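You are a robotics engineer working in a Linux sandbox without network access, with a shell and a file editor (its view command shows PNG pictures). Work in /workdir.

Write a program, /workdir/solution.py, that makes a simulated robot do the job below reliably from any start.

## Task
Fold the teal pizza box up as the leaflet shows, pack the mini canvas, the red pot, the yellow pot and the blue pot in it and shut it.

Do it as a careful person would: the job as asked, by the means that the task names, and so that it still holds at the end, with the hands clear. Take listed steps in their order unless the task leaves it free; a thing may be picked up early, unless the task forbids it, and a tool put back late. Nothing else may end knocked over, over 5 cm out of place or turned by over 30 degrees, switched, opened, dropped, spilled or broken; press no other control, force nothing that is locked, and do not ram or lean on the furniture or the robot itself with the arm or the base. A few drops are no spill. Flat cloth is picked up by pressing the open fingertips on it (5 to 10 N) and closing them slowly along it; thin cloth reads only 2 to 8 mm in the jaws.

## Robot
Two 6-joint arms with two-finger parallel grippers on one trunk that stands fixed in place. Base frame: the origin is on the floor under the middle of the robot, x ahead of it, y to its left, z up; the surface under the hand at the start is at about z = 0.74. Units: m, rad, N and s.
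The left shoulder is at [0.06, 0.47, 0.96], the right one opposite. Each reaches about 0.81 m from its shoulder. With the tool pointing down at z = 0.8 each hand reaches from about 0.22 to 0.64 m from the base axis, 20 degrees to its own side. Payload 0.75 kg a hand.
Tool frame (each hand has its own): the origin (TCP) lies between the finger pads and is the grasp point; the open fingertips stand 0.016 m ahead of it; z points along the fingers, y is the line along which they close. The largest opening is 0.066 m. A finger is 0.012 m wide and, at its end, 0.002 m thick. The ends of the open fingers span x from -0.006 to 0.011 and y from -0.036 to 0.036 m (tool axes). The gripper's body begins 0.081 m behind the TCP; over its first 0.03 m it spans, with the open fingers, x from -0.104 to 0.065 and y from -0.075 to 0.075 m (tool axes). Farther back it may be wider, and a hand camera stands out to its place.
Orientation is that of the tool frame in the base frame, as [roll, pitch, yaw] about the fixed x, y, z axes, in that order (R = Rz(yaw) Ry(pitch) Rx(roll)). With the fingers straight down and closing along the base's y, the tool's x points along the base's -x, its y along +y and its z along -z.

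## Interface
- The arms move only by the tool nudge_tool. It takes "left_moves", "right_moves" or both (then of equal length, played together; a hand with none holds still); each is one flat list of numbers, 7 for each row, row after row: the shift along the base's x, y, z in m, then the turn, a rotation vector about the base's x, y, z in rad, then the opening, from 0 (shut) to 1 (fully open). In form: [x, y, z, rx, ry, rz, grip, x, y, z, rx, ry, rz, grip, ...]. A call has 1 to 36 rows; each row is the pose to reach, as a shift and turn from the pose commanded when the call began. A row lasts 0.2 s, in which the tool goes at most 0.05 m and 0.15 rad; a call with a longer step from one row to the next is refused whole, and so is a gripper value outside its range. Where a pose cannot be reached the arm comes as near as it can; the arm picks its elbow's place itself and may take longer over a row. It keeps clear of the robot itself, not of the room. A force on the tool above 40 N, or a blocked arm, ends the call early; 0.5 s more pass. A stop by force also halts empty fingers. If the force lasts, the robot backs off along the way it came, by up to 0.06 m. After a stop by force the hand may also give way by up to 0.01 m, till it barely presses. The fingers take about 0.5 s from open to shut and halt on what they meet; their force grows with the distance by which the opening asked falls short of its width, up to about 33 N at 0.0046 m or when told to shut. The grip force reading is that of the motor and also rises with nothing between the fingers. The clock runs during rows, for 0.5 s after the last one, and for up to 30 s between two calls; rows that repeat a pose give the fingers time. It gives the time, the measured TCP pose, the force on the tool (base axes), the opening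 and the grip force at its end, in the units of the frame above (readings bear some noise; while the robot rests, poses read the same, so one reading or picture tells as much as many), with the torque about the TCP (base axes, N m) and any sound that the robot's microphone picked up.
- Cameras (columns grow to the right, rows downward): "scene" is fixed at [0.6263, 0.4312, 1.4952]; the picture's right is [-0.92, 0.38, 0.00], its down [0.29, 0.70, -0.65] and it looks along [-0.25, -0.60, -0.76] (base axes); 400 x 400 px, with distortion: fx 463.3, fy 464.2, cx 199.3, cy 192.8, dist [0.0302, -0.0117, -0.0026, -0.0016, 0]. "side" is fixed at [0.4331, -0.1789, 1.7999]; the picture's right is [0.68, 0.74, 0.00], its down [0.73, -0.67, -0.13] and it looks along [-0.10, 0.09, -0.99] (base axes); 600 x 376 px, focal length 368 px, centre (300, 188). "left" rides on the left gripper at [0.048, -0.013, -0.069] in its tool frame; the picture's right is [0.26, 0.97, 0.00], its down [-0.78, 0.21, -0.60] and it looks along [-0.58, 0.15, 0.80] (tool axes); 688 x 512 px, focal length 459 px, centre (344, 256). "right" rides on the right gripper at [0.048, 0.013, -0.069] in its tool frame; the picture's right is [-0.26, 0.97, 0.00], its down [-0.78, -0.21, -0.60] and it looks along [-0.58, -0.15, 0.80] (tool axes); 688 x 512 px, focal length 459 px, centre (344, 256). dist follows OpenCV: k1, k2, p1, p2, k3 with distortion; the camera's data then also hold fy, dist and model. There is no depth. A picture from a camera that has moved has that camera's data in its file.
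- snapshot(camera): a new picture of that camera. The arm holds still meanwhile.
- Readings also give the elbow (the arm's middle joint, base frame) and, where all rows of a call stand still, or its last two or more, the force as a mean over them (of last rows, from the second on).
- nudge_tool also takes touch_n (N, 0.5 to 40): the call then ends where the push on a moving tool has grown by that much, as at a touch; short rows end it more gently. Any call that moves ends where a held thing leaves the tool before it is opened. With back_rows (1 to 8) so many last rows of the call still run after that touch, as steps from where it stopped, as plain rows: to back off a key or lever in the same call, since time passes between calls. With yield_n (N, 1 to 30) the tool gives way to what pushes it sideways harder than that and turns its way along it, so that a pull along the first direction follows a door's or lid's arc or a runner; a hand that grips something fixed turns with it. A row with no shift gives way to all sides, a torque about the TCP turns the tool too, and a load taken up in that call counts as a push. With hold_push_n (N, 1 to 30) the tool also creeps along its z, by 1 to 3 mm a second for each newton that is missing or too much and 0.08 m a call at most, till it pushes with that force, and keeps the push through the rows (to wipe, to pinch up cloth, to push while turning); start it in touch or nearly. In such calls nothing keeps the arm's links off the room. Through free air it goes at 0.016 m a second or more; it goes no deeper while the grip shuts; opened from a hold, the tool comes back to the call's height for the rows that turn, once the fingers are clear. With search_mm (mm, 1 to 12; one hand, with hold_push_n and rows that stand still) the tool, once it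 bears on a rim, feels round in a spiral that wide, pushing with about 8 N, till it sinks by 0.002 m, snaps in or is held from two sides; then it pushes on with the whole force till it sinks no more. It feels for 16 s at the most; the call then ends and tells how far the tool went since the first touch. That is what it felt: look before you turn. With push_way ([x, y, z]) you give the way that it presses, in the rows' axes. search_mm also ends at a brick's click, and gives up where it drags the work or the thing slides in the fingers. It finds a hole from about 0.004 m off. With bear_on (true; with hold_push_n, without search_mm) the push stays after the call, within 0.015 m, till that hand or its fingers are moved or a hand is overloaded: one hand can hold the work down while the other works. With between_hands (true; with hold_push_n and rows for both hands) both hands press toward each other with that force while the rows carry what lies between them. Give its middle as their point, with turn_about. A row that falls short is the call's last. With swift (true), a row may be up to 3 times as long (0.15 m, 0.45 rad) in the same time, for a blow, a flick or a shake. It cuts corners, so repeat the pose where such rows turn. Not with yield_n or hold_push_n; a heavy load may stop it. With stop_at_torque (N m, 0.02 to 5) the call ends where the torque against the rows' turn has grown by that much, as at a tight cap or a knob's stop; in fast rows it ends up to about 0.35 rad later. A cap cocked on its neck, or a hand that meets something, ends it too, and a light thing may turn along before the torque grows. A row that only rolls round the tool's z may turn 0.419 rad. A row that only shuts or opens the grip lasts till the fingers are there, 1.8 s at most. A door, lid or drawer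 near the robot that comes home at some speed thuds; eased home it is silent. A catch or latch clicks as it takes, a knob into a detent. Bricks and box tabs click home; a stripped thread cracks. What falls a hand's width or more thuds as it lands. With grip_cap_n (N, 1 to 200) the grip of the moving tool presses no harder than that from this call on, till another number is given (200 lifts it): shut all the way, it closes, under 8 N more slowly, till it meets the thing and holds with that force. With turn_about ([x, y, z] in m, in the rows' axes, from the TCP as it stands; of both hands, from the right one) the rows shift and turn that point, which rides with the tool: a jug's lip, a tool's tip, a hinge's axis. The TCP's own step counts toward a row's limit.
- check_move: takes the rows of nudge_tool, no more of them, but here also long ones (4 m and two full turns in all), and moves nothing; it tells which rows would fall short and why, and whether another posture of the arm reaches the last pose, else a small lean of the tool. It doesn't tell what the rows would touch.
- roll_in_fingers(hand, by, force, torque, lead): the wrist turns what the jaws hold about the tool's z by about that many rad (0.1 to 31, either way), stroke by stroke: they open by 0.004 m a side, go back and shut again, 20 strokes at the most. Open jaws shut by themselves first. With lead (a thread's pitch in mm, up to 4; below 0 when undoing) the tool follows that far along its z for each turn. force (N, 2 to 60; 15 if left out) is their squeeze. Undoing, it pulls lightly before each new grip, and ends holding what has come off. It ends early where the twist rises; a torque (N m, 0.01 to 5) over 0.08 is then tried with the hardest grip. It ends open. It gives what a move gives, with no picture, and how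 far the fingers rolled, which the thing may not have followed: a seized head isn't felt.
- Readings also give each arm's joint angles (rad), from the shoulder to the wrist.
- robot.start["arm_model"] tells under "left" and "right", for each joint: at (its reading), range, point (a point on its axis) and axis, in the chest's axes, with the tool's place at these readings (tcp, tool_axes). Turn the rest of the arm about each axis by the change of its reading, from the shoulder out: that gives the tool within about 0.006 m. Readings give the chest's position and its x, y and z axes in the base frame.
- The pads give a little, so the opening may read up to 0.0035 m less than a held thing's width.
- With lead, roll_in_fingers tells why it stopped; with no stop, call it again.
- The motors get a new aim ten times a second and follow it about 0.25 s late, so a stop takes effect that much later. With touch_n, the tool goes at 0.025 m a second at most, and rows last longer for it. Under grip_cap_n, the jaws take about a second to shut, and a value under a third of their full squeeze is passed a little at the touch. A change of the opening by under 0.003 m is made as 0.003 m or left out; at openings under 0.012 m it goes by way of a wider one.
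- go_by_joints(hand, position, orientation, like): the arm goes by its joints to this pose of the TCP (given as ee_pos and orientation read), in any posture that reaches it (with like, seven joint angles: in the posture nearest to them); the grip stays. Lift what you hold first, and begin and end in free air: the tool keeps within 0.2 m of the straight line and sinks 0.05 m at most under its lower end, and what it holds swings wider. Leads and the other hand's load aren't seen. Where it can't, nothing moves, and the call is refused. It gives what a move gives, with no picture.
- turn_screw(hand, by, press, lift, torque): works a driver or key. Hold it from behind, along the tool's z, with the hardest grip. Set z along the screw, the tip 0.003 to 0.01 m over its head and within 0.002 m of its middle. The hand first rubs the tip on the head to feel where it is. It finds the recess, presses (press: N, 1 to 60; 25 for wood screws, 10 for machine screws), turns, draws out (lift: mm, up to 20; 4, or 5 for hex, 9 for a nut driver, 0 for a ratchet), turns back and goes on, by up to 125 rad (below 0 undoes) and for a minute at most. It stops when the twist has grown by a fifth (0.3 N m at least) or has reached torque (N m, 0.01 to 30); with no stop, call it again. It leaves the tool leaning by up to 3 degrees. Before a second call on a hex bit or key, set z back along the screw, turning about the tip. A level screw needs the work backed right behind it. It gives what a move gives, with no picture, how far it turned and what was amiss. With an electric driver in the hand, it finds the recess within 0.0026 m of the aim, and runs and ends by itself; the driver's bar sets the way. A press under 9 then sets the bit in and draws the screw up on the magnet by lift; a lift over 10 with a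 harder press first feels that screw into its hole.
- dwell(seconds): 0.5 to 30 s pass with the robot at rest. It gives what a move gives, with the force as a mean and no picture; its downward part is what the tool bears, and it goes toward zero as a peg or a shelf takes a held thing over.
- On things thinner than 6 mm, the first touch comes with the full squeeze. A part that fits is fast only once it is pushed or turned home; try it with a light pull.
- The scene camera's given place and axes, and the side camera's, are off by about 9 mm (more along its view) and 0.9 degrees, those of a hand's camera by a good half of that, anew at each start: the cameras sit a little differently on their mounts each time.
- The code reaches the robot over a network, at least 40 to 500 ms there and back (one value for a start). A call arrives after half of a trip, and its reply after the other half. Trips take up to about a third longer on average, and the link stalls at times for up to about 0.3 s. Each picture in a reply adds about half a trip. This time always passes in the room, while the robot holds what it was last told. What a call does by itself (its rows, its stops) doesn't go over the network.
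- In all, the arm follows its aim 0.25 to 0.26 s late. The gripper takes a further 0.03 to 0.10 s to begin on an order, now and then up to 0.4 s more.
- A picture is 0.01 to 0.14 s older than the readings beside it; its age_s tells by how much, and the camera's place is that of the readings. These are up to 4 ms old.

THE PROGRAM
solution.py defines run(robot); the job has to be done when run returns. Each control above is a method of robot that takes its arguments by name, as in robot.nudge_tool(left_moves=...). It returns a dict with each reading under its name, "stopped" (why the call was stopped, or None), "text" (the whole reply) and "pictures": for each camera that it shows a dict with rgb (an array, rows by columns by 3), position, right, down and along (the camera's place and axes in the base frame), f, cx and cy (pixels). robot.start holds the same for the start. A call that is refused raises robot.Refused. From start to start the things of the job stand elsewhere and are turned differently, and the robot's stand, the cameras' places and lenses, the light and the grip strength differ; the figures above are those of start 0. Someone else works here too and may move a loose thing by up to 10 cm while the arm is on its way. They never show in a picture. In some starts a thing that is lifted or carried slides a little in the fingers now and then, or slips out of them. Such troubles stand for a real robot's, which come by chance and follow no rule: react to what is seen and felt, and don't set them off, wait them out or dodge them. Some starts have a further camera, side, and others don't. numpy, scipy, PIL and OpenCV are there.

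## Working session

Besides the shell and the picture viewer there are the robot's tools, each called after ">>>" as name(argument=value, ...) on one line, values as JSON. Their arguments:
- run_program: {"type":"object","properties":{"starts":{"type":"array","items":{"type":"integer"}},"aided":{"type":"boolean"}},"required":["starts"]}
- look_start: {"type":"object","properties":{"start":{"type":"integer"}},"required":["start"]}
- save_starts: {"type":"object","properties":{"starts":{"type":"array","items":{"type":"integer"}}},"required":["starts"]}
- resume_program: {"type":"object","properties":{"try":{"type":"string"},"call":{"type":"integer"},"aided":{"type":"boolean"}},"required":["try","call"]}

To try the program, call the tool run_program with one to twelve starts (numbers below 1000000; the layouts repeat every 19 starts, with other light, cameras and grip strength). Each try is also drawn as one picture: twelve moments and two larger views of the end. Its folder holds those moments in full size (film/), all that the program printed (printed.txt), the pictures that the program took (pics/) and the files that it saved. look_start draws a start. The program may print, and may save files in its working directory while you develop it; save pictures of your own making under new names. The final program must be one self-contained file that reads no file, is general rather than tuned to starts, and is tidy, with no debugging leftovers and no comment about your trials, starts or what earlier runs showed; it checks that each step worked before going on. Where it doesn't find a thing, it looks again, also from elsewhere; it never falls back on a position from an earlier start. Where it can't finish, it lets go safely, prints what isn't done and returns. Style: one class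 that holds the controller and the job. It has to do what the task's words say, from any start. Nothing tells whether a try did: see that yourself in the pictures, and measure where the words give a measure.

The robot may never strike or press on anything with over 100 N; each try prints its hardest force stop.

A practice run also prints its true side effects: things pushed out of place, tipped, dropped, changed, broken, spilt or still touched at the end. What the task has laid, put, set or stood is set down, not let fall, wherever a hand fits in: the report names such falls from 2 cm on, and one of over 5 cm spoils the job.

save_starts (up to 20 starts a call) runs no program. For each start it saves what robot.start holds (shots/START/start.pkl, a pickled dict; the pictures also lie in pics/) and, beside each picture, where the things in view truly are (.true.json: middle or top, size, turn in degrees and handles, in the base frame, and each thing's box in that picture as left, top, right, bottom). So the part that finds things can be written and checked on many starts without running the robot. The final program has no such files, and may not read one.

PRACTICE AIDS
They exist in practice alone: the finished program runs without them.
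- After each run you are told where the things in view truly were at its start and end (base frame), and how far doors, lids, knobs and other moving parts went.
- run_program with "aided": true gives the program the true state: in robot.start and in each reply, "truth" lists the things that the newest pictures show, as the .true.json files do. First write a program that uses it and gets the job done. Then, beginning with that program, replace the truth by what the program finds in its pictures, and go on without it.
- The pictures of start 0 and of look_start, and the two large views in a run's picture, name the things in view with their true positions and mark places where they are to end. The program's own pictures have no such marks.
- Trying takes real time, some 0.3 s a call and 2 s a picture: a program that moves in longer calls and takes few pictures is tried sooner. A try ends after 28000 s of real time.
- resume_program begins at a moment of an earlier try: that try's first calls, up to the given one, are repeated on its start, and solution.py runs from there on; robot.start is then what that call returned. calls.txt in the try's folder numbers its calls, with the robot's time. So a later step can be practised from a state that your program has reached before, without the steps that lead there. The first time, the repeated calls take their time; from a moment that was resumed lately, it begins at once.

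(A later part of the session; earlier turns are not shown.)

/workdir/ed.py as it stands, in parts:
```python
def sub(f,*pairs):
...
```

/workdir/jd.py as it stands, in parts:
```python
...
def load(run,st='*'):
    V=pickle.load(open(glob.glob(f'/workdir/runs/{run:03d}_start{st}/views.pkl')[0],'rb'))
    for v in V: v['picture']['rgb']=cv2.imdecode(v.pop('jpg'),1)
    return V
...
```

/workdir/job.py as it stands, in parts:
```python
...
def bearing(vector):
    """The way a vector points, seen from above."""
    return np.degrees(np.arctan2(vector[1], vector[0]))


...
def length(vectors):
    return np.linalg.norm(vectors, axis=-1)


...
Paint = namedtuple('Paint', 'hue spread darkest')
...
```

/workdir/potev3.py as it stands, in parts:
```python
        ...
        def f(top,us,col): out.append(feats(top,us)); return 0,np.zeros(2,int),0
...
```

```bash
cd /workdir && cat > potev4.py <<'E'
import pickle,numpy as np
np.set_printoptions(precision=2,suppress=True,linewidth=160)
R=pickle.load(open('v/potfeat.pkl','rb'))
def wrap(a): return (a+180)%360-180
def old(F): return np.minimum(F[:,4]/.075,F[:,5]/.1)*(abs(wrap(F[:,3]-75))<18)*(F[:,2]>.18)*(F[:,6]<.7)
def pale(F,b=150,t=.05,i=.035,o=.12,l=.03,sp=32): return np.minimum(F[:,4]/i,F[:,5]/o)*(abs(wrap(F[:,3]-70))<sp)*(F[:,2]>t)*(F[:,2]<.3)*(F[:,6]<.7)*(F[:,9]>b)*(F[:,10]>l)
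def ev(f,show=False):
    hit=n=0; fa=[]; miss=[]
    for run,st,i,vis,dist,F,e in R:
        s=f(F) if len(F) else np.zeros(0); n+=vis
        if len(s) and s.max()>1:
            k=s.argmax()
            if e[k]<45: hit+=vis
            else: fa.append((st,i,round(s[k],1),F[k]))
        elif vis: miss.append((st,i,int(dist)))
    print(hit,n,'false',len(fa))
    if show:
        for x in fa: print(*x)
        print(miss)
ev(old,1); ev(lambda F:np.maximum(old(F),pale(F)),1)
for kw in(dict(b=120),dict(b=170),dict(l=-1),dict(l=.06),dict(o=.08),dict(t=.03,i=.025)):
    print(kw,end=' '); ev(lambda F:np.maximum(old(F),pale(F,**kw)))
print('pale true ones')
for run,st,i,vis,dist,F,e in R:
    G=F[e<25]
    if vis and len(G):
        k=np.minimum(G[:,4]/.075,G[:,5]/.1).argmax()
        if G[k,2]<.3: print(st,i,int(dist),G[k,2:])
E
python potev4.py
```

```text
253 272 false 5
134 64 1.4 [168.   249.     0.3   72.25   0.11   0.14   0.59  65.74  51.27  18.83   1.46   1.05]
134 69 1.2 [168.   249.     0.33  76.47   0.11   0.12   0.56  63.24  50.14  18.06   1.44   1.05]
141 77 1.2 [226.   263.     0.2   61.32   0.09   0.15   0.22  62.5   47.03  34.29   0.92   0.82]
156 28 1.0 [414.   582.     0.24  80.29   0.08   0.12   0.63 179.12  86.25  73.49   1.29   0.22]
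156 29 1.0 [414.   582.     0.25  82.98   0.08   0.12   0.68 169.77  78.64  64.42   1.37   0.2 ]
[(133, 26, 400), (134, 22, 298), (134, 70, 203), (134, 71, 131), (152, 26, 376), (152, 31, 216), (167, 21, 316), (171, 22, 457), (171, 26, 400), (171, 31, 225), (172, 22, 315), (172, 26, 286), (172, 28, 319), (172, 35, 314), (172, 39, 287), (172, 41, 319), (172, 48, 315), (172, 54, 318), (177, 72, 347)]
264 272 false 5
134 64 1.4 [168.   249.     0.3   72.25   0.11   0.14   0.59  65.74  51.27  18.83   1.46   1.05]
134 69 1.2 [168.   249.     0.33  76.47   0.11   0.12   0.56  63.24  50.14  18.06   1.44   1.05]
141 77 1.2 [226.   263.     0.2   61.32   0.09   0.15   0.22  62.5   47.03  34.29   0.92   0.82]
156 28 1.0 [414.   582.     0.24  80.29   0.08   0.12   0.63 179.12  86.25  73.49   1.29   0.22]
156 29 1.0 [414.   582.     0.25  82.98   0.08   0.12   0.68 169.77  78.64  64.42   1.37   0.2 ]
[(152, 26, 376), (167, 21, 316), (171, 22, 457), (171, 26, 400), (172, 26, 286), (172, 35, 314), (172, 39, 287), (177, 72, 347)]
{'b': 120} 265 272 false 5
{'b': 170} 264 272 false 5
{'l': -1} 264 272 false 5
{'l': 0.06} 263 272 false 5
{'o': 0.08} 264 272 false 5
{'t': 0.03, 'i': 0.025} 265 272 false 5
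pale true ones
133 21 436 [  0.26  67.55   0.32   1.05   0.17 215.17 181.33 126.02   0.1    0.02]
133 22 446 [  0.22  68.08   0.27   0.83   0.18 236.11 200.94 144.83   0.14   0.02]
133 26 400 [  0.09  63.4    0.04   0.18   0.19 237.81 206.2  171.29   0.04   0.01]
134 22 298 [  0.11  59.12   0.14   0.61   0.04 245.77 227.01 202.27   0.11   0.01]
134 70 203 [  0.13  60.11   0.13   0.51   0.03 236.57 216.47 189.78   0.11   0.  ]
134 71 131 [  0.14  59.36   0.12   0.97   0.02 237.15 216.65 189.54   0.17   0.  ]
140 39 288 [  0.28  66.62   0.33   0.41   0.17 214.51 175.2  120.72   0.11   0.01]
152 21 433 [  0.27  68.71   0.34   1.     0.14 238.96 203.4  141.35   0.12   0.01]
152 22 444 [  0.22  68.39   0.28   0.62   0.15 225.75 194.79 142.89   0.16   0.01]
152 31 216 [  0.15  59.45   0.12   0.58   0.09 237.63 212.72 175.82   0.08   0.01]
155 25 245 [  0.26  69.1    0.28   0.55   0.23 231.93 188.76 127.54   0.09   0.01]
155 89 222 [  0.24  63.34   0.21   1.83   0.26 253.49 197.15 138.32   0.22   0.  ]
156 21 353 [  0.22  62.7    0.25   0.84   0.1  242.8  212.49 160.52   0.31   0.01]
156 22 395 [  0.19  62.02   0.26   1.     0.12 230.83 203.45 156.59   0.32   0.01]
156 24 299 [  0.22  61.59   0.26   1.04   0.11 223.39 193.92 145.53   0.34   0.01]
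156 79 368 [  0.24  62.77   0.27   1.14   0.1  246.76 214.84 159.76   0.3    0.01]
156 80 214 [  0.22  61.62   0.26   1.15   0.1  221.11 192.8  145.39   0.28   0.  ]
156 81 144 [  0.23  61.33   0.25   1.06   0.1  221.65 192.01 143.28   0.36   0.01]
164 35 218 [  0.29  68.01   0.31   1.     0.13 223.83 187.5  131.25   0.15   0.01]
164 85 227 [  0.25  66.23   0.18   1.02   0.11 229.12 194.82 144.18   0.16   0.01]
164 91 137 [  0.29  67.33   0.24   0.93   0.13 246.09 205.91 143.85   0.24   0.01]
167 21 316 [ 0.12 96.69  0.02  0.09  1.06 43.86 24.53  6.79  0.48  0.38]
171 21 446 [  0.24  68.77   0.28   0.78   0.16 216.83 185.7  132.47   0.18   0.01]
171 22 457 [  0.17  64.08   0.23   0.49   0.14 204.26 178.29 137.5    0.16   0.01]
171 28 223 [  0.24  64.21   0.26   0.78   0.1  213.59 183.95 136.4    0.2    0.01]
171 30 221 [  0.29  66.02   0.35   0.57   0.1  219.74 186.64 131.07   0.17   0.01]
171 31 225 [  0.14  59.41   0.12   0.55   0.08 231.13 208.19 173.51   0.11   0.01]
172 22 315 [  0.05  49.11   0.05   0.54   0.07 253.24 239.17 219.03   0.1    0.  ]
172 28 319 [  0.05  46.87   0.06   0.54   0.1  251.76 230.2  211.18   0.12   0.  ]
172 35 314 [  0.05  65.92   0.05   0.55   0.05 253.51 246.52 226.48   0.08   0.  ]
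172 41 319 [  0.05  44.71   0.05   0.53   0.08 253.47 234.5  214.89   0.09   0.  ]
172 48 315 [  0.05  51.53   0.06   0.56   0.1  248.79 227.48 208.69   0.12   0.  ]
172 54 318 [  0.05  52.3    0.06   0.54   0.06 253.35 240.17 220.04   0.1    0.  ]
173 21 404 [  0.25  67.93   0.31   0.94   0.14 224.41 192.97 135.53   0.11   0.01]
173 22 482 [  0.21  69.59   0.23   0.68   0.17 216.24 188.25 135.5    0.12   0.01]
175 21 345 [  0.2   62.83   0.24   0.74   0.15 240.15 206.41 154.85   0.13   0.01]
175 22 390 [  0.19  64.73   0.24   0.84   0.16 235.81 203.85 154.36   0.14   0.01]
175 24 290 [  0.23  61.98   0.27   0.94   0.13 248.75 212.48 157.34   0.16   0.01]
175 72 207 [  0.22  61.94   0.26   0.99   0.13 248.3  212.79 158.53   0.16   0.  ]
175 73 136 [  0.25  65.51   0.27   0.93   0.11 253.56 219.13 158.62   0.26   0.  ]
```

```bash
cd /workdir && grep -n "Paint" -B3 -A2 src/*.py | head -40; cat >> potev4.py <<'E'
print('-----')
def cont(F,lo=120,hi=210,fade=.22,p=.4,sd=9):
    c=np.interp(F[:,9],(lo,hi),(1,fade))
    return np.minimum(F[:,4]/.075/c,F[:,5]/.1)*(abs(wrap(F[:,3]-75))<18/c**p)*(F[:,2]>.18*c)*(F[:,6]<.7)*(F[:,11]<sd)
ev(cont,1)
for kw in(dict(lo=100),dict(lo=100,hi=200),dict(hi=200,fade=.2),dict(p=.5),dict(lo=100,hi=200,fade=.2,p=.5),dict(lo=100,hi=200,fade=.15,p=.5),dict(lo=100,hi=200,fade=.2,p=.5,sd=.7),dict(lo=100,hi=200,fade=.2,p=.5,sd=.19)):
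    print(kw,end=' '); ev(lambda F:cont(F,**kw))
E
python potev4.py | sed -n '/-----/,$p'; awk 'length>120{print FILENAME": "FNR": "length}' src/*.py
```

```text
src/a_head.py-386-
src/a_head.py-387-# A paint against the white rim of its pot: its hue, as the bearing of (log red / green, log green /
src/a_head.py-388-# blue), how far that varies with the light, and its darkest channel.
src/a_head.py:389:Paint = namedtuple('Paint', 'hue spread darkest')
src/a_head.py-390-# The things to pack, in their order: width, the opening read when it is held, height, points that
src/a_head.py-391-# cover it, and a pot's paint.
--
src/a_head.py-394-WAYS = np.array([heading(angle)[:2] for angle in range(0, 360, 20)])
src/a_head.py-395-CANVAS, FLOWER = np.mgrid[-26:26:6j, -38:38:8j, 0:1].reshape(3, -1).T, 6.5 * Y
src/a_head.py-396-THINGS = {'mini canvas': Thing(52, 46, 18, CANVAS, None),
src/a_head.py:397:          'red pot': Thing(41, 40, 20, POT, Paint(17, 30, 2)),
src/a_head.py:398:          'yellow pot': Thing(41, 40, 20, POT, Paint(75, 18, 2)),
src/a_head.py:399:          'blue pot': Thing(41, 40, 20, POT, Paint(243, 46, 0))}
src/a_head.py-400-
src/a_head.py-401-
-----
265 272 false 5
134 64 1.4 [168.   249.     0.3   72.25   0.11   0.14   0.59  65.74  51.27  18.83   1.46   1.05]
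134 69 1.2 [168.   249.     0.33  76.47   0.11   0.12   0.56  63.24  50.14  18.06   1.44   1.05]
141 77 1.2 [226.   263.     0.2   61.32   0.09   0.15   0.22  62.5   47.03  34.29   0.92   0.82]
156 28 1.0 [414.   582.     0.24  80.29   0.08   0.12   0.63 179.12  86.25  73.49   1.29   0.22]
156 29 1.0 [414.   582.     0.25  82.98   0.08   0.12   0.68 169.77  78.64  64.42   1.37   0.2 ]
[(133, 26, 400), (152, 26, 376), (167, 21, 316), (171, 26, 400), (172, 26, 286), (172, 39, 287), (177, 72, 347)]
{'lo': 100} 266 272 false 5
{'lo': 100, 'hi': 200} 266 272 false 5
{'hi': 200, 'fade': 0.2} 266 272 false 5
{'p': 0.5} 265 272 false 5
{'lo': 100, 'hi': 200, 'fade': 0.2, 'p': 0.5} 266 272 false 5
{'lo': 100, 'hi': 200, 'fade': 0.15, 'p': 0.5} 266 272 false 5
{'lo': 100, 'hi': 200, 'fade': 0.2, 'p': 0.5, 'sd': 0.7} 266 272 false 2
{'lo': 100, 'hi': 200, 'fade': 0.2, 'p': 0.5, 'sd': 0.19} 255 272 false 0
src/b_ctrl.py: 194: 121
src/e_things.py: 219: 122
src/f_fold.py: 305: 124
```

```bash
cd /workdir && python - <<'E'
from ed import sub
sub('a_head',
("# blue), how far that varies with the light, and its darkest channel.\nPaint = namedtuple('Paint', 'hue spread darkest')",
 "# blue), how far that varies with the light, its darkest channel, and the share of it that glare leaves.\nPaint = namedtuple('Paint', 'hue spread darkest in_glare')"),
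("Paint(17, 30, 2)","Paint(17, 30, 2, 1)"),("Paint(75, 18, 2)","Paint(75, 18, 2, 0.2)"),("Paint(243, 46, 0)","Paint(243, 46, 0, 1)"),
("    alike = (abs(wrap(bearing(tint.T) - colour.hue)) < colour.spread) & (length(tint) > 0.18)\n",
 "    depth = np.interp(np.exp(disc[..., colour.darkest].mean(1)), (110, 210), (1, colour.in_glare))\n"
 "    alike = (abs(wrap(bearing(tint.T) - colour.hue)) < colour.spread / depth ** 0.4) & (length(tint) > 0.18 * depth)\n"),
("np.minimum(inner / 0.075, outer / 0.1)","np.minimum(inner / (0.075 * depth), outer / 0.1)"))
E
sed -n 194p src/b_ctrl.py; sed -n 218,220p src/e_things.py; sed -n 304,306p src/f_fold.py; cat mk.sh; sh mk.sh; python potev2.py
```

```text
            stops = [arm.joints, *(joints for joints in lifted if joints is not None), self.need_posture(hand, aim.pose)]
        """Paths for fingertips that bring the blank nearer to a place, and where it will then be."""
        handles = HANDLES if self.angle('left side') + self.angle('right side') < 10 else HANDLES[abs(HANDLES[:, 0]) < 50]
        for part in np.array([1, 0.6, 0.3]) * min(1, 45 / (abs(end[2] - start[2]) + 1e-6)):
        self.suspicions = [{'front wall': 10}]
        self.move('left', *(finger(*way) for way in ((75, 30, 58), (60, 45, 58), (48, 65, 52), (44, 85, 48), (44, 93, 45))),
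                  step=12)
cd /workdir; cat src/*.py > job.py
red pot 1 hit 183 of 187 false 143/130:1.0 135/32:1.0
yellow pot 1 hit 216 of 224 false 152/27:0.8 156/28:1.0 156/29:1.0 166/76:0.9 134/69:1.2 141/77:1.2
blue pot 1 hit 166 of 179 false 148/79:0.9 148/80:1.0 150/21:1.0 150/67:0.9 150/70:0.9 150/72:0.9 134/73:0.8 134/74:0.9 135/82:0.9 138/73:0.8 139/78:1.0
```

```bash
cd /workdir && sed -n 1,400p job.py
```

```text
"""Fold a pizza box from its flat blank, pack a canvas and three pots in it and shut it.

Lengths are in mm, forces in N and angles in degrees; only the arms' joint angles are in rad.
Poses are 4 x 4 matrices. The box frame lies under the middle of the base panel, with y toward
the lid. The tip frame has the tool's axes and lies midway between the ends of the fingers.

One Kalman filter holds the errors of the arms and cameras, the pose of the box and the angles
of its creases. Every picture updates it by fitting the edges of a jointed model of the blank.
"""
import re
from collections import namedtuple
from contextlib import suppress
from functools import partial
from itertools import cycle, islice, product
from types import SimpleNamespace

import cv2
import numpy as np
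from scipy.spatial.distance import cdist
from scipy.spatial.transform import Rotation

X, Y, Z = np.eye(3)
TABLE = 740.0


# ------------------------------------------------------------------------------- geometry

def shift(vector):
    """Translation by a vector, or by each of an array of vectors."""
    vector = np.asarray(vector, float)
    pose = np.tile(np.eye(4), vector.shape[:-1] + (1, 1))
    pose[..., :3, 3] = vector
    return pose


def spin(axis, angle=1.0):
    """Rotation about an axis by an angle, or by a rotation vector; takes arrays too."""
    vector = np.asarray(angle, float)[..., None] * axis
    pose = shift(np.zeros(vector.shape))
    turns = Rotation.from_rotvec(vector.reshape(-1, 3), degrees=True)
    pose[..., :3, :3] = turns.as_matrix().reshape(vector.shape + (3,))
    return pose


def rigid(six):
    """Pose from a shift and a rotation vector."""
    return shift(six[..., :3]) @ spin(six[..., 3:])


def about(point, axis, angle):
    """Rotation about a line through a point."""
    return shift(point) @ spin(axis, angle) @ shift(-np.asarray(point, float))


def carry(pose, points):
    """Points moved by a pose. An array of poses gives one set of points for each."""
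    moved = np.asarray(points, float) @ np.swapaxes(pose[..., :3, :3], -1, -2)
    return moved + (pose[:3, 3] if pose.ndim == 2 else pose[..., None, :3, 3])


def difference(start, end):
    """Shift and rotation vector that lead from one pose to another, in the outer axes."""
    turn = Rotation.from_matrix(end[:3, :3] @ start[:3, :3].T).as_rotvec(degrees=True)
    return end[:3, 3] - start[:3, 3], turn


def between(start, end, part):
    """The pose so far along the straight way from one pose to another."""
    offset, turn = difference(start, end)
    return shift(start[:3, 3] + offset * part) @ spin(turn, part) @ shift(-start[:3, 3]) @ start


def sin(angle):
    return np.sin(np.radians(angle))


def cos(angle):
    return np.cos(np.radians(angle))


def heading(angle):
    """Level unit vector that points this way."""
    return np.array([cos(angle), sin(angle), 0.0])


def bearing(vector):
    """The way a vector points, seen from above."""
    return np.degrees(np.arctan2(vector[1], vector[0]))


def wrap(angle):
    return (angle + 180) % 360 - 180


def length(vectors):
    return np.linalg.norm(vectors, axis=-1)


def inside(polygon, point, margin=0.0):
    """Whether a point, seen from above, lies so far inside a polygon."""
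    return cv2.pointPolygonTest(np.float32(polygon), (float(point[0]), float(point[1])), True) >= margin


def laid(place):
    """Pose on the table from x, y and a turn; takes an array of places too."""
    place = np.asarray(place, float)
    return shift(place * (1, 1, 0) + TABLE * Z) @ spin(Z, place[..., 2])


def gap(points, others):
    """Least distance between two sets of points, seen from above."""
    return cdist(np.atleast_2d(points)[:, :2], others[:, :2]).min(initial=np.inf)


def tool(look, lean=0.0, behind=0.0):
    """Fingers down, the camera looking along `look`, the wrist leaning toward `behind`."""
    return spin(np.cross(Z, heading(behind)), lean) @ spin(Z, look) @ spin(Y, 180)


def jaws(point, pointing, closing):
    """Pose of the tips at a point, from the way the fingers point and the line they close along."""
    pose = shift(point)
    pose[:3, :3] = np.c_[np.cross(closing, pointing), closing, pointing]
    return pose


# ------------------------------------------------------------------------------- the robot

SIDE = {'left': -1, 'right': 1}
OTHER = {'left': 'right', 'right': 'left'}
SHOULDER = {hand: np.array([60.0, -470.0 * side, 960.0]) for hand, side in SIDE.items()}
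UPPER_ARM, ELBOW_BEND, FOREARM, WRIST_TO_TCP = 305.8, 0.1956, 300.1, 199.8
JOINT_LOW = np.array([-3.05, -1.81, 0.25, -3.05, 0.05, -3.05])
JOINT_HIGH = np.array([3.05, 1.22, 3.10, 3.05, 2.19, 3.05])
JOINT_STIFFNESS = np.array([43, 265, 227, 10, 37, 10]) * 1000.0
OPEN, UPRIGHT_REACH = 66.0, 600.0
TIP = shift((4.0, 0.0, 14.7))
CAMERA_MOUNT = {
    hand: np.array([[-0.2556 * side, -0.7757, -0.5768, 48.0],
                    [0.9668, -0.2050 * side, -0.1527 * side, 12.6 * side],
                    [0.0, -0.5968, 0.8024, -70.0],
                    [0.0, 0.0, 0.0, 1.0]]) for hand, side in SIDE.items()}
# Outline of one finger as its camera sees it, in the tip frame, y counted outward from its pad.
FINGER = np.array([(14.5, 19.5, -45), (4.8, 0.8, 0), (4.8, 0.3, 0), (-4.8, 0.3, 0), (-13.1, 0.3, -45)])

# Top and front of the beam that carries the arms and overhangs the table.
BEAM = [np.vstack([np.linspace((195, -600, 835), (195, 600, 835), 40),
                   np.linspace((x, 600, z), (x, -600, z), 40)]) for x, z in ((-200, 835), (195, 785))]
SIGHT = 28.0  # how far ahead of the fingers' line the camera sees past their ends
REST = {hand: np.array([310.0, -270.0 * side, 970.0]) for hand, side in SIDE.items()}
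# Where the tips may hover: in front of the robot's beam and short of the back of the table.
AIRSPACE = [(260, 450), (540, 450), (540, -220), (350, -420), (260, -420)]

# A waypoint: pose of the tip frame, opening (None keeps it) and the wrench to exert there.
Aim = namedtuple('Aim', 'pose opening wrench', defaults=(None, np.zeros(6)))


def arm_frames(hand, joints):
    """The frames of the six joints and of the TCP; takes an array of postures too."""
    side, q = SIDE[hand], np.moveaxis(np.degrees(joints), -1, 0)
    bend = np.degrees(ELBOW_BEND)
    frames = [shift(SHOULDER[hand]) @ spin(Z, side * q[0])]
    for link in (spin(Y, q[1] + bend), shift(UPPER_ARM * Z) @ spin(Y, q[2] - bend),
                 shift(FOREARM * Z) @ spin(Z, side * q[3]), spin(Y, q[4]), spin(Z, side * q[5]),
                 shift(WRIST_TO_TCP * Z)):
        frames.append(frames[-1] @ link)
    return frames


def arm_joints(hand, tcp):
    """The elbow-up posture for a pose of the TCP, or None if it lies too far away."""
    side = SIDE[hand]
    wrist = tcp[:3, 3] - WRIST_TO_TCP * tcp[:3, 2] - SHOULDER[hand]
    fold = (wrist @ wrist - UPPER_ARM ** 2 - FOREARM ** 2) / (2 * UPPER_ARM * FOREARM)
    if fold > 1:
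        return None
    swing, elbow = np.arctan2(wrist[1], wrist[0]), np.arccos(fold)
    upper = (np.arctan2(length(wrist[:2]), wrist[2])
             - np.arctan2(FOREARM * np.sin(elbow), UPPER_ARM + FOREARM * fold))
    rest = (spin(Z, np.degrees(swing)) @ spin(Y, np.degrees(upper + elbow))).T @ tcp
    return np.array([side * swing, upper - ELBOW_BEND, elbow + ELBOW_BEND,
                     side * np.arctan2(rest[1, 2], rest[0, 2]), np.arccos(min(rest[2, 2], 1)),
                     side * np.arctan2(rest[2, 1], -rest[2, 0])])


def joint_lag(hand, joints, wrench=np.zeros(6)):
    """How far the joints trail their command under gravity and a wrench on the TCP,
    and how much further friction holds them back."""
    frames = arm_frames(hand, joints)
    axes = np.array([frame[:3, k] for frame, k in zip(frames, (2, 1, 1, 2, 1, 2))])
    axes *= np.array([SIDE[hand], 1, 1, SIDE[hand], 1, SIDE[hand]])[:, None]
    origins = np.array([frame[:3, 3] for frame in frames[:6]])
    shoulder, elbow, wrist = origins[1:4]

    def torque(point, force):
        return (np.cross(point - origins, force) * axes).sum(1)

    weight = (torque(0.3 * shoulder + 0.7 * elbow, -7.8 * Z) * (np.arange(6) <= 1)
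              + torque((elbow + wrist) / 2, -6.9 * Z) * (np.arange(6) <= 2)
              + torque(wrist + 80 * frames[5][:3, 2], -7.8 * Z)) / 1000
    sag = (np.array([0, 3.9, 0, 0, 0.5, 0]) + np.array([0, 2.3, 2.9, 14, 17, 0]) * weight) / 1000
    give = (torque(frames[6][:3, 3], wrench[:3]) + axes @ wrench[3:]) / JOINT_STIFFNESS
    friction = np.array([5, 3.5 + 1.1 * abs(weight[1]), 7.5, 2.5, 2.3, 4.6]) / 1000
    return give - sag, friction


def within_hand(points, opening, margin):
    """Which of these points of the tip frame lie within a margin of the fingers or the gripper."""
    x, y, depth = np.moveaxis(points * (1, 1, -1), -1, 0)
    fingers = (depth > -margin) & (abs(x) < 6 + depth / 4 + margin) & (abs(y) < opening / 2 + 0.42 * depth + margin)
    body = (depth > 95 - margin) & (abs(x + 23) < 85 + margin) & (abs(y) < 75 + margin)
    return (fingers & (depth < 95) | body) & (depth < 260)


def finger_outline(opening, side):
    """Corners of one finger's outline in the tip frame."""
    return (FINGER + Y * opening / 2) * (1, side, 1)


# ------------------------------------------------------------------------------- the blank

# A panel turns about the line through `hinge`, lifting the edge that lies `outward` of it.
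Panel = namedtuple('Panel', 'parent hinge outward outline')
HALF_CARD = 1.4
SIDE_HINGE, EAR_HINGE, END_HINGE, WALL, ROOF, WING_HINGE, LID = 86.5, 88.3, 91.5, 51.3, 6.9, 82.0, 173.1


def blank_panels():
    """The panels of the flat blank in the box frame, each after the one it hangs on."""
    def both(half):
        return half + [(-x, y) for x, y in reversed(half)]

    panels = {
        'base': Panel(None, None, None, both([(86.5, -91.5), (86.5, 91.5)])),
        'front wall': Panel('base', -91.5 * Y, -Y, both([(87.8, -142.5), (87.8, -91.5)])),
        'wall top': Panel('front wall', -142.5 * Y, -Y, both([(83.5, -149.4), (83.5, -142.5)])),
        'inner wall': Panel('wall top', -149.4 * Y, -Y, both(
            [(30, -199), (31, -201.7), (63, -201.7), (64, -199), (81, -199), (83.4, -149.4)])),
        'back wall': Panel('base', 91.5 * Y, Y, both([(86.5, 91.5), (86.5, 142.8)])),
        'lid': Panel('back wall', 142.8 * Y, Y, both([(82.3, 142.8), (82.3, 315.9)])),
        'flap': Panel('lid', 315.9 * Y, Y, both([(77.5, 315.9), (65.5, 358)]))}
    side = [(86.5, -88.3), (137.8, -88.3), (137.8, 88.3), (86.5, 88.3)]
    ear = [(89.5, 88.3), (136, 88.3), (136, 127.5), (126, 148), (89.5, 148)]
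    wing = [(82.3, 150.5), (90, 152), (100, 158.5), (108, 168), (125, 198.5), (125, 293), (82.3, 312)]
    for name, x in (('left', -1), ('right', 1)):
        panels[f'{name} side'] = Panel('base', SIDE_HINGE * x * X, x * X, np.multiply(side, (x, 1)))
        panels[f'{name} wing'] = Panel('lid', WING_HINGE * x * X, x * X, np.multiply(wing, (x, 1)))
        for end, y in (('front', -1), ('back', 1)):
            panels[f'{name} {end} ear'] = Panel(f'{name} side', EAR_HINGE * y * Y, y * Y,
                                                np.multiply(ear, (x, y)))
    return panels


PANELS = blank_panels()
SLOTS = [np.multiply([(29, -86.5), (65.7, -86.5), (65.7, -82), (29, -82)], (x, 1)) for x in (-1, 1)]
CHART_CORNER, CHART_SCALE = np.array([-150, -215]), 4


def blank_chart():
    """Raster of the flat blank that holds each panel's number, and -1 where there is no card."""
    chart = np.full((590 * CHART_SCALE, 300 * CHART_SCALE), -1, np.int16)
    shapes = [(k, panel.outline) for k, panel in enumerate(PANELS.values())]
    for number, outline in shapes + [(-1, slot) for slot in SLOTS]:
        cv2.fillPoly(chart, [np.int32(np.round((outline - CHART_CORNER) * CHART_SCALE))], number)
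    return chart


CHART = blank_chart()


def panel_at(points):
    """Number of the panel at points of the flat blank."""
    cells = np.clip((points[..., :2] - CHART_CORNER) * CHART_SCALE + 0.5, 0, np.flip(CHART.shape) - 1)
    return CHART[cells[..., 1].astype(int), cells[..., 0].astype(int)]


def blank_edges(spacing):
    """Points along all edges of the panels, with their outward normals and panel numbers."""
    rings = [(k, np.array(panel.outline, float), 1) for k, panel in enumerate(PANELS.values())]
    rows = []
    for number, ring, sense in rings + [(0, slot, -1) for slot in SLOTS]:
        sense *= np.sign(cv2.contourArea(np.float32(ring), oriented=True))
        for start, end in zip(ring, np.roll(ring, -1, 0)):
            count = round(length(end - start) / spacing)
            normal = sense * np.cross([*(end - start), 0], Z) / length(end - start)
            rows += [(*(start + (end - start) * (k + 0.5) / count), 0, *normal, number)
                     for k in range(count)]
    rows = np.array(rows)
    points, normals = rows[:, :3], rows[:, 3:6]
    return SimpleNamespace(points=points, normals=normals, panel=rows[:, 6].astype(int),
                           cut=panel_at(points + normals) < 0)


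def blank_dots(spacing):
    """An even grid of points on the flat blank, with their panel numbers."""
    x, y = np.mgrid[-135:136:spacing, -195:356:spacing].reshape(2, -1)
    points = np.c_[x, y, 0 * x].astype(float)
    points = points[panel_at(points) >= 0]
    return SimpleNamespace(points=points, panel=panel_at(points))


def blank_rings(spacing):
    """Each panel's outline with corners added, so that it can be drawn from close by."""
    rings = []
    for panel in PANELS.values():
        ring = np.c_[panel.outline, np.zeros(len(panel.outline))]
        rings.append(np.vstack([np.linspace(start, end, int(length(end - start) / spacing) + 1, False)
                                for start, end in zip(ring, np.roll(ring, -1, 0))]))
    return rings


EDGES, DOTS, RINGS = blank_edges(4), blank_dots(15), blank_rings(40)

# Layout of the filter's state. A hand has six joint offsets, a shift of its shoulder and the
# error of its camera's mount; a fixed camera has the error of its pose. JITTER is the part of
# the error that belongs to one picture alone. BOX holds x, y, z, two tilts and the turn.
ERRORS = {'left': slice(0, 15), 'right': slice(15, 30), 'scene': slice(30, 36), 'side': slice(36, 42)}
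JITTER, BOX, PLACE, LEVEL = slice(42, 48), slice(48, 54), [48, 49, 53], slice(50, 53)
CREASE = {name: 54 + k for k, name in enumerate(list(PANELS)[1:])}
STATE_SIZE = 54 + len(CREASE)


def box_pose(states):
    box = states[..., BOX]
    return shift(box[..., :3]) @ spin(Z, box[..., 5]) @ spin(X, box[..., 3]) @ spin(Y, box[..., 4])


def panel_poses(states):
    """For each panel, the pose that takes its middle plane from the flat blank into the room."""
    poses = {'base': box_pose(states) @ shift(HALF_CARD * Z)}
    for name, index in CREASE.items():
        panel = PANELS[name]
        poses[name] = poses[panel.parent] @ about(panel.hinge, np.cross(panel.outward, Z),
                                                  states[..., index])
    return np.stack(list(poses.values()), -3)


def on_panels(poses, panels, points):
    """Points of the flat blank, each moved with its panel."""
    chosen = poses[..., panels, :3, :]
    return (chosen[..., :3] @ points[..., None])[..., 0] + chosen[..., 3]


def first_face(poses, eye, points):
    """How far along the line of sight to each point (1 is at the point) card is first met."""
    inverse = np.linalg.inv(poses)
    start = carry(inverse, eye[None])
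    way = carry(inverse, points) - start
    far = (np.sign(start[..., 2]) * HALF_CARD - start[..., 2]) / (way[..., 2] + 1e-9)
    hit = (far > 0) & (panel_at(start + far[..., None] * way) == np.arange(len(poses))[:, None])
    return np.where(hit, far, np.inf).min(0)


# ------------------------------------------------------------------------------- pictures

def project(picture, points):
    """Pixels of points that are given in the camera's own axes."""
    depth = np.maximum(points[..., 2], 5.0)
    x, y = points[..., 0] / depth, points[..., 1] / depth
    if 'dist' in picture:
        k1, k2, p1, p2, k3 = picture['dist']
        r2 = np.minimum(x * x + y * y, 1.0)
        gain = 1 + r2 * (k1 + r2 * (k2 + r2 * k3))
        x, y = (x * gain + 2 * p1 * x * y + p2 * (r2 + 2 * x * x),
                y * gain + 2 * p2 * x * y + p1 * (r2 + 2 * y * y))
    return np.stack([picture['f'] * x + picture['cx'],
                     picture.get('fy', picture['f']) * y + picture['cy']], -1)


def sample(image, pixels):
    """Values of an image at an array of pixels; zero outside it."""
    flat = np.float32(np.clip(pixels, -9, 9999)).reshape(-1, 2)
    padded = np.resize(flat, (len(flat) // 1000 + 1, 1000, 2))
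    values = cv2.remap(image, padded, None, cv2.INTER_LINEAR).reshape(-1, *image.shape[2:])
    return values[:len(flat)].reshape(pixels.shape[:-1] + image.shape[2:])


def tealness(rgb, shade=0.0):
    """About 0.4 on the card, 0 on grey things and below 0 on wood and on the cut edges.

    In deep shadow the card shows no hue; `shade` lets such darkness count for it.
    """
    red, green, blue = np.moveaxis(cv2.GaussianBlur(np.float32(rgb), (0, 0), 0.8), -1, 0)
    return (green - red + shade - np.maximum(blue - 1.2 * green, 0)) / (green + red + 8)


# A paint against the white rim of its pot: its hue, as the bearing of (log red / green, log green /
# blue), how far that varies with the light, its darkest channel, and the share of it that glare leaves.
Paint = namedtuple('Paint', 'hue spread darkest in_glare')
# The things to pack, in their order: width, the opening read when it is held, height, points that
# cover it, and a pot's paint.
Thing = namedtuple('Thing', 'width grip height points colour')
POT = np.array([radius * heading(angle) for radius in (8, 20.5) for angle in range(0, 360, 30)])
WAYS = np.array([heading(angle)[:2] for angle in range(0, 360, 20)])
CANVAS, FLOWER = np.mgrid[-26:26:6j, -38:38:8j, 0:1].reshape(3, -1).T, 6.5 * Y
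THINGS = {'mini canvas': Thing(52, 46, 18, CANVAS, None),
          'red pot': Thing(41, 40, 20, POT, Paint(17, 30, 2, 1)),
          'yellow pot': Thing(41, 40, 20, POT, Paint(75, 18, 2, 0.2)),
          'blue pot': Thing(41, 40, 20, POT, Paint(243, 46, 0, 1))}
```

```bash
cd /workdir && sed -n 496,900p job.py
```

```text
class PizzaBoxJob:
    """The controller of the two arms, their eyes and the job."""

    def __init__(self, robot):
        self.robot = robot
        self.reading = robot.start
        self.sounds = ''
        self.mean = np.zeros(STATE_SIZE)
        self.cov = np.zeros((STATE_SIZE, STATE_SIZE))
        for camera, place in ERRORS.items():
            arm = [0.03] * 6 + [3] * 3 + [5] * 3 + [0.5] * 3
            self.assume(place, 0, arm if camera in SIDE else [9, 9, 16, 0.9, 0.9, 0.9])
        self.frame = np.eye(4)
        self.arms = {hand: SimpleNamespace(opening=OPEN, busy=False, unload=None, sighted=False, backdrop=-1.0)
                     for hand in SIDE}
        for hand in SIDE:
            self.lose_track(hand)
        self.places, self.first_places, self.outlooks = {}, [], cycle(OUTLOOKS)
        self.suspicions, self.last_eye, self.front_x = [], None, 0
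        self.obstacles = self.walls = np.zeros((0, 3))

    # --------------------------------------------------------------------------- controller

    def call(self, control, **arguments):
        """Use one of the robot's controls and keep its readings and sounds."""
        try:
            reply = getattr(self.robot, control)(**arguments)
        except self.robot.Refused as refusal:
            raise Setback(f'{control} was refused: {refusal}') from None
        if 'left_ee_pos' in reply:
            self.reading = reply
        self.sounds += ' '.join(re.findall(r'heard:.*', reply['text']))
        return reply

    def joints(self, hand):
        return np.delete(self.reading[f'{hand}_joint angles'], 2)

    def width(self, hand):
        return self.reading[f'{hand}_opening'] * 1000

    def squeeze(self, hand):
        return self.reading[f'{hand}_finger_force']

    def tcp(self, hand, joints, states):
        """Where the TCP truly is at these joint readings."""
        errors = states[..., ERRORS[hand]]
        return shift(errors[..., 6:9]) @ arm_frames(hand, joints + errors[..., :6])[-1]

    def tip(self, hand):
        """Where the tip frame is now."""
        return self.tcp(hand, self.joints(hand), self.mean) @ TIP

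    def goal(self, hand):
        """Where the tip frame was last sent."""
        return self.tcp(hand, self.arms[hand].joints, self.mean) @ TIP

    def posture(self, hand, pose, margin=0.0):
        """The joint readings that bring the tip frame to a pose, or None."""
        errors = self.mean[ERRORS[hand]]
        joints = arm_joints(hand, shift(-errors[6:9]) @ pose @ np.linalg.inv(TIP))
        if joints is None:
            return None
        joints = joints - errors[:6]
        inside = (joints > JOINT_LOW + margin).all() and (joints < JOINT_HIGH - margin).all()
        return joints if inside else None

    def reaches(self, hand, *poses):
        return all(self.posture(hand, pose, 0.04) is not None for pose in poses)

    def need_posture(self, hand, pose):
        joints = self.posture(hand, pose)
        if joints is None:
            raise Setback(f'the {hand} hand does not reach {pose[:3, 3].round()}')
        return joints

    def unloaded(self, hand, joints):
        """The command under which the joints rest at these readings."""
        return arm_frames(hand, joints + joint_lag(hand, joints)[0])[-1]

    def lose_track(self, hand):
        """Carry on from the readings: at the start and after any stop the command isn't known."""
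        arm = self.arms[hand]
        arm.joints = self.joints(hand)
        arm.sent = self.unloaded(hand, arm.joints)
        arm.sense, arm.bias, arm.wrench = np.zeros((3, 6))
        arm.adrift = True

    def anchor(self, hand):
        """In free air, set the command outright so that it is known again."""
        arm = self.arms[hand]
        tcp = self.unloaded(hand, arm.joints)
        self.call('go_by_joints', hand=hand, position=(tcp[:3, 3] / 1000).tolist(),
                  orientation=Rotation.from_matrix(tcp[:3, :3]).as_euler('xyz').tolist(),
                  like=np.insert(arm.joints, 2, 0).tolist())
        arm.sent, arm.adrift = tcp, False
        arm.sense, arm.bias = np.zeros((2, 6))

    def command(self, hand, joints, opening, wrench):
        """The row that takes the soft joints to these readings, against friction and load."""
        arm = self.arms[hand]
        travel = joints - arm.joints
        sense = np.clip(arm.sense + travel / 0.001, -1, 1)
        arm.bias = arm.bias * np.exp(-abs(travel) / 0.05) * (sense * arm.sense > 0)
        arm.joints, arm.sense, arm.opening, arm.wrench = joints, sense, opening, wrench
        lag, friction = joint_lag(hand, joints, wrench)
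        return arm_frames(hand, joints + lag + friction * sense + arm.bias)[-1], opening

    def send(self, rows, loaded=False, **options):
        """Play rows of (TCP command, opening). Only a loaded hand minds a slip from its grip."""
        count = len(next(iter(rows.values())))
        done = restarts = 0
        while done < count:
            batch, ends = self.batch({hand: rows[hand][done:] for hand in rows})
            moves = {}
            for hand, part in batch.items():
                steps = [(*difference(self.arms[hand].sent, pose), opening) for pose, opening in part]
                moves[f'{hand}_moves'] = np.ravel(
                    [(*offset / 1000, *np.radians(turn), np.clip(opening / OPEN, 0, 1))
                     for offset, turn, opening in steps]).tolist()
            reply = self.call('nudge_tool', **moves, **options)
            stopped = reply['stopped'] or ' '.join(re.findall(r'.*out of reach.*', reply['text']))
            if not stopped:
                for hand, part in batch.items():
                    self.arms[hand].sent = part[-1][0]
                done += ends[-1]
            elif 'held thing' in stopped and not loaded and restarts < 8:
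                for hand, arm in self.arms.items():
                    wanted, arm.sent, arm.adrift = arm.sent, self.unloaded(hand, self.joints(hand)), True
                    if hand not in rows:
                        self.send({hand: [(wanted, arm.opening)]})
                row = re.search(r'row (\d+)', stopped)
                done += max(ends[min(int(row.group(1)), len(ends)) - 1] - 1, 0) if row else 0
                restarts += 1
            else:
                for hand in SIDE:
                    self.lose_track(hand)
                raise Setback(stopped)

    def batch(self, rows):
        """As many of the rows as go in one call, long steps split; and how many each completes."""
        batch, ends = {hand: [] for hand in rows}, []
        last = {hand: self.arms[hand].sent for hand in rows}
        for done, row in enumerate(zip(*rows.values())):
            steps = [difference(last[hand], pose) for hand, (pose, _) in zip(rows, row)]
            parts = int(max(max(length(offset) / 48, length(turn) / 8.4) for offset, turn in steps)) + 1
            for hand, (pose, opening) in zip(rows, row):
                batch[hand] += [(between(last[hand], pose, k / parts), opening) for k in range(1, parts + 1)]
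                last[hand] = pose
            ends += [done] * (parts - 1) + [done + 1]
            if len(ends) >= 36:
                break
        return {hand: part[:36] for hand, part in batch.items()}, ends[:36]

    def move_both(self, ways, step=25, turn=6, wait=0, **options):
        """Take hands through their aims together, along straight lines, so far in each row."""
        tracks = {hand: [] for hand in ways}
        last = {hand: Aim(self.goal(hand), self.arms[hand].opening, self.arms[hand].wrench) for hand in ways}
        for aims in zip(*ways.values()):
            aims = {hand: aim if aim.opening is not None else aim._replace(opening=last[hand].opening)
                    for hand, aim in zip(ways, aims)}
            count = 1
            for hand, aim in aims.items():
                offset, twist = difference(last[hand].pose, aim.pose)
                count = max(count, length(offset) / step, length(twist) / turn,
                            abs(aim.opening - last[hand].opening) / 23,
                            length(aim.wrench[:3] - last[hand].wrench[:3]) / 3)
            count = int(np.ceil(count - 1e-6))
            for hand, aim in aims.items():
                start = last[hand]
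                for part in np.arange(1, count + 1) / count:
                    tracks[hand].append((self.need_posture(hand, between(start.pose, aim.pose, part)),
                                         start.opening + (aim.opening - start.opening) * part,
                                         start.wrench + (aim.wrench - start.wrench) * part))
            last = aims
        self.send({hand: [self.command(hand, *point) for point in track + track[-1:] * wait]
                   for hand, track in tracks.items()}, **options)

    def move(self, hand, *aims, **options):
        self.move_both({hand: aims}, **options)

    def glide(self, hand, aim):
        """Go to an aim through free air, turning each joint evenly; over the box if it is in the way."""
        arm = self.arms[hand]
        if arm.adrift:
            self.anchor(hand)
        opening = arm.opening if aim.opening is None else aim.opening
        ends = self.goal(hand), aim.pose
        box, tracks = self.box_points(), []
        for height in (0, 130, 200, 270, 340):
            lifted = [self.posture(hand, shift((TABLE + height - pose[2, 3]) * Z) @ pose)
                      for pose in ends if pose[2, 3] < TABLE + height]
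            stops = [arm.joints, *(joints for joints in lifted if joints is not None), self.need_posture(hand, aim.pose)]
            track = np.vstack([np.linspace(start, end, int(abs(end - start).max() / 0.1) + 2)[1:]
                               for start, end in zip(stops, stops[1:])])
            seen = carry(np.linalg.inv(self.tcp(hand, track, self.mean) @ TIP), box)
            tracks.append((within_hand(seen, OPEN, 18).sum(), track))
        track = min(tracks, key=lambda option: option[0])[1]
        self.send({hand: [self.command(hand, joints, opening, aim.wrench) for joints in track]})

    def settle(self, *hands):
        """Make up what the joints still lack to their goal."""
        rows = {}
        for hand in hands:
            arm = self.arms[hand]
            if length(difference(self.tip(hand), self.goal(hand))[0]) > 1.2:
                lack = arm.joints - self.joints(hand)
                far, behind = abs(lack) > 0.0015, lack * arm.sense > 0.9 * abs(lack)
                arm.bias = np.where(far, np.where(behind, arm.bias + lack, 0), arm.bias)
                arm.sense = np.where(far, np.sign(lack), arm.sense)
                rows[hand] = [self.command(hand, arm.joints, arm.opening, arm.wrench)]
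        if rows:
            self.send(rows)

    def rise(self, hand, height, opening=None, **options):
        """Ease off and go straight up, till the tips are at least so high over the table."""
        pose = self.goal(hand)
        self.move(hand, Aim(shift(4 * Z) @ pose, opening),
                  Aim(shift(max(TABLE + height - pose[2, 3], 4) * Z) @ pose), **options)

    def pause(self, seconds):
        self.call('dwell', seconds=seconds)

    def at(self, point, turn, opening=None, force=(0, 0, 0), torque=(0, 0, 0)):
        """An aim that is given in the working frame."""
        axes = self.frame[:3, :3]
        return Aim(self.frame @ shift(point) @ turn, opening, np.r_[axes @ force, axes @ torque])

    def finger_at(self, point, turn, toward, opening, grip=None, **load):
        """An aim that puts the end of one finger, the one lying that way, on a point."""
        offset = np.sign(turn[:3, 1] @ toward) * turn[:3, 1] * opening / 2
        return self.at(point - offset, turn, opening if grip is None else grip, **load)

    def leaning(self, hand, points, look, limit=40):
        """The most upright turn of the tool with which the tips reach all these points, or None."""
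        behind = bearing(SHOULDER[hand] - np.mean(points, 0))
        for lean in range(0, limit + 1, 5):
            turn = tool(look, lean, behind)
            if self.reaches(hand, *(shift(points) @ turn)):
                return turn
        return None


    # --------------------------------------------------------------------------- the filter

    def assume(self, place, value, spread):
        """Replace what is known of a part of the state."""
        index = np.atleast_1d(np.arange(STATE_SIZE)[place])
        self.cov[index, :] = self.cov[:, index] = 0
        self.mean[index] = value
        self.cov[index, index] = np.square(spread)

    def disturb(self, distance, turn):
        """Allow for the box having slid on the table."""
        self.cov[PLACE, PLACE] += np.square([distance, distance, turn])

    def slacken(self, names, spread):
        """Allow for these creases having given a little."""
        for name in names:
            self.cov[CREASE[name], CREASE[name]] += spread ** 2

    def expect(self, angles, spread):
        for name, angle in angles.items():
            self.assume(CREASE[name], angle, spread)

    def angle(self, name):
        return self.mean[CREASE[name]]

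    def doubt(self, name):
        return np.sqrt(self.cov[CREASE[name], CREASE[name]])

    def view(self, camera, reply=None):
        """A picture, with its teal parts and the parts that the hand's own fingers leave free."""
        picture = (reply or self.call('snapshot', camera=camera))['pictures'][camera]
        view = SimpleNamespace(camera=camera, picture=picture, teal=tealness(picture['rgb']),
                               card=tealness(picture['rgb'], 4))
        if camera in SIDE:
            view.joints, view.opening = self.joints(camera), self.width(camera)
        self.mask_robot(view)
        return view

    def mask_robot(self, view):
        """Mark the pixels that the robot's beam and the camera's own hand leave free."""
        view.free = np.zeros(view.teal.shape, np.float32)
        view.free[2:-2, 2:-2] = 1
        for face in BEAM:
            cv2.fillPoly(view.free, [np.int32(np.clip(self.pixels(view, face), -9000, 9000))], 0)
        if view.camera in SIDE:
            errors = np.sqrt(np.diag(self.cov)[ERRORS[view.camera]][9:12])
            for side in (-1, 1):
                outline = finger_outline(view.opening, side)
                outline[[0, 4]] += (outline[[0, 4]] - outline[[1, 3]]) * 0.4
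                pixels = np.int32(project(view.picture, carry(self.tip_in_camera(view, self.mean), outline)))
                cv2.fillConvexPoly(view.free, cv2.convexHull(pixels), 0)
                cv2.polylines(view.free, [pixels], False, 0, int(14 + 12 * errors.min()))

    def tip_in_camera(self, view, states):
        mount = CAMERA_MOUNT[view.camera] @ rigid(states[..., ERRORS[view.camera]][..., 9:])
        return np.linalg.inv(mount) @ TIP

    def camera_pose(self, view, states):
        errors = states[..., ERRORS[view.camera]]
        if view.camera in SIDE:
            return (self.tcp(view.camera, view.joints, states) @ rigid(states[..., JITTER])
                    @ CAMERA_MOUNT[view.camera] @ rigid(errors[..., 9:]))
        picture, given = view.picture, np.eye(4)
        given[:3] = np.c_[picture['right'], picture['down'], picture['along'], picture['position'] * 1000]
        return given @ rigid(errors)

    def pixels(self, view, points):
        """Where points of the room show in a picture."""
        return project(view.picture, carry(np.linalg.inv(self.camera_pose(view, self.mean)), points))

    def panels_in_camera(self, view, states):
        return np.linalg.inv(self.camera_pose(view, states))[..., None, :, :] @ panel_poses(states)

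    def evidence(self, view):
        """For each pixel, how much it speaks for card (1) or against it (-1)."""
        dark = view.picture['rgb'].max(-1) < 60
        against = np.where(view.teal < -0.06, 1.0, np.where(dark, 0.1, 0.4))
        return np.float32(np.where(view.teal > 0.1, 1.0, -against) * view.free)

    def silhouettes(self, view, states, shrink):
        """The box as the picture would show it in each of these states, drawn small."""
        poses = self.panels_in_camera(view, states)
        rings = [np.int32(np.clip(project(view.picture, carry(poses[:, k], ring)), -4000, 4000) * 16 / shrink - 6)
                 for k, ring in enumerate(RINGS)]
        for outlines in zip(*rings):
            drawing = np.zeros(np.array(view.teal.shape) // shrink, np.uint8)
            for outline in outlines:
                cv2.fillPoly(drawing, [outline], 1, shift=4)
            yield drawing

    def visible_edges(self, view, state):
        """Pairs of points along the edges where card should show against something else."""
        poses = self.panels_in_camera(view, state)
        eye = np.linalg.inv(poses)[EDGES.panel, :3, 3]
        points = EDGES.points + np.sign(eye[:, 2:]) * HALF_CARD * Z
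        sight = (eye - points) / length(eye - points)[:, None]
        probe = np.maximum(length(eye - points) * 2.5 / view.picture['f'], 1)[:, None] * EDGES.normals
        inside, outside = (first_face(poses, np.zeros(3), on_panels(poses, EDGES.panel, points + probe * k))
                           for k in (-1, 1))
        cut_shows = EDGES.cut & ((sight * EDGES.normals).sum(1) * 2 * HALF_CARD > length(probe))
        seen = on_panels(poses, EDGES.panel, points)
        keep = ((abs(inside - 1) < 0.01) & (abs(sight[:, 2]) > 0.25) & (seen[:, 2] > 40)
                & (np.isinf(outside) | cut_shows & (outside > 1.02))
                & (sample(view.free, project(view.picture, seen)) > 0.99))
        along = np.cross(Z, EDGES.normals) * np.sign(eye[:, 2:])
        return EDGES.panel[keep], np.stack([points, points + along])[:, keep]

    def edge_offsets(self, view, pixels, normals, radius, card):
        """How far along each normal the nearest strong end of the teal lies, and how strong it is."""
        offsets = np.arange(-np.ceil(radius.max()) - 3, np.ceil(radius.max()) + 4)
        line = pixels[:, None] + normals[:, None] * offsets[:, None]
        teal = sample(view.card, line)
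        inner, outer = teal[:, :-4], teal[:, 4:]
        strength = np.clip((inner - outer) / 0.3, 0, None) * (inner > 0.08) * (outer < 0.08)
        if card:
            free = sample(view.free, line)
            strength *= free[:, :-4] * free[:, 4:] * np.clip(0.3 - outer / 0.06, 0.3, 1)
        drop = np.maximum(teal[:, 1:-3] - teal[:, 3:-1], 0)
        offsets = offsets[2:-2]
        score = np.minimum(strength, 1) * drop * np.exp(-np.square(offsets / radius[:, None]))
        best = np.clip((score * (abs(offsets) <= radius[:, None])).argmax(1), 1, len(offsets) - 2)
        rows, near = np.arange(len(pixels))[:, None], best[:, None] + (-1, 0, 1)
        weights = np.square(drop[rows, near]) + 1e-9
        found = (offsets[near] * weights).sum(1) / weights.sum(1)
        return found, np.minimum(strength[rows[:, 0], best], 1) * (abs(found) <= radius)

    def root(self):
        """Matrix that turns independent unit errors into errors of the state."""
        values, vectors = np.linalg.eigh(self.cov)
        return (vectors * np.sqrt(np.abs(values)))[:, values > 1e-10]

    def fit_edges(self, view, edges_of, root, guess, card=True):
        """Fit edges of the model to a picture. Gives the state, its covariance and the match."""
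        radius = None
        for _ in range(9):
            state = self.mean + root @ guess
            place, noise = edges_of(state)
            if len(noise) < 12:
                return None
            ends = project(view.picture, place(state))
            normals = (ends[1] - ends[0])[:, ::-1] * (-1, 1)
            normals /= length(normals)[:, None] + 1e-9
            moved = project(view.picture, place(state + 0.01 * root.T))[:, 0]
            slopes = ((moved - ends[0]) * normals).sum(-1).T / 0.01
            radius = (min(2.5 * np.percentile(length(slopes), 90), 20 if card else 70)
                      if radius is None else radius * 0.7)
            reach = np.clip(3 * length(slopes), 4, max(radius, 4))
            found, strength = self.edge_offsets(view, ends[0], normals, reach, card)
            target = found + slopes @ guess
            for scale in (1, 0.5, 0.3):
                miss = target - slopes @ guess
                weights = strength / (1 + np.square(miss / (reach * scale))) ** 2 / np.square(noise)
                information = np.eye(len(guess)) + slopes.T @ (slopes * weights[:, None])
                guess = np.linalg.solve(information, slopes.T @ (weights * target))
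        matched = (strength > 0.15) & (abs(target - slopes @ guess) < 2.5)
        return SimpleNamespace(mean=self.mean + root @ guess, cov=root @ np.linalg.solve(information, root.T),
                               matched=matched.sum(), share=matched.mean(), surprise=length(guess))

    def fit_outline(self, view, root):
        """Search the likely states for one whose silhouette covers the teal of the picture."""
        def dots(states):
            seen = on_panels(self.panels_in_camera(view, states), DOTS.panel, DOTS.points)
            return project(view.picture, seen)
```

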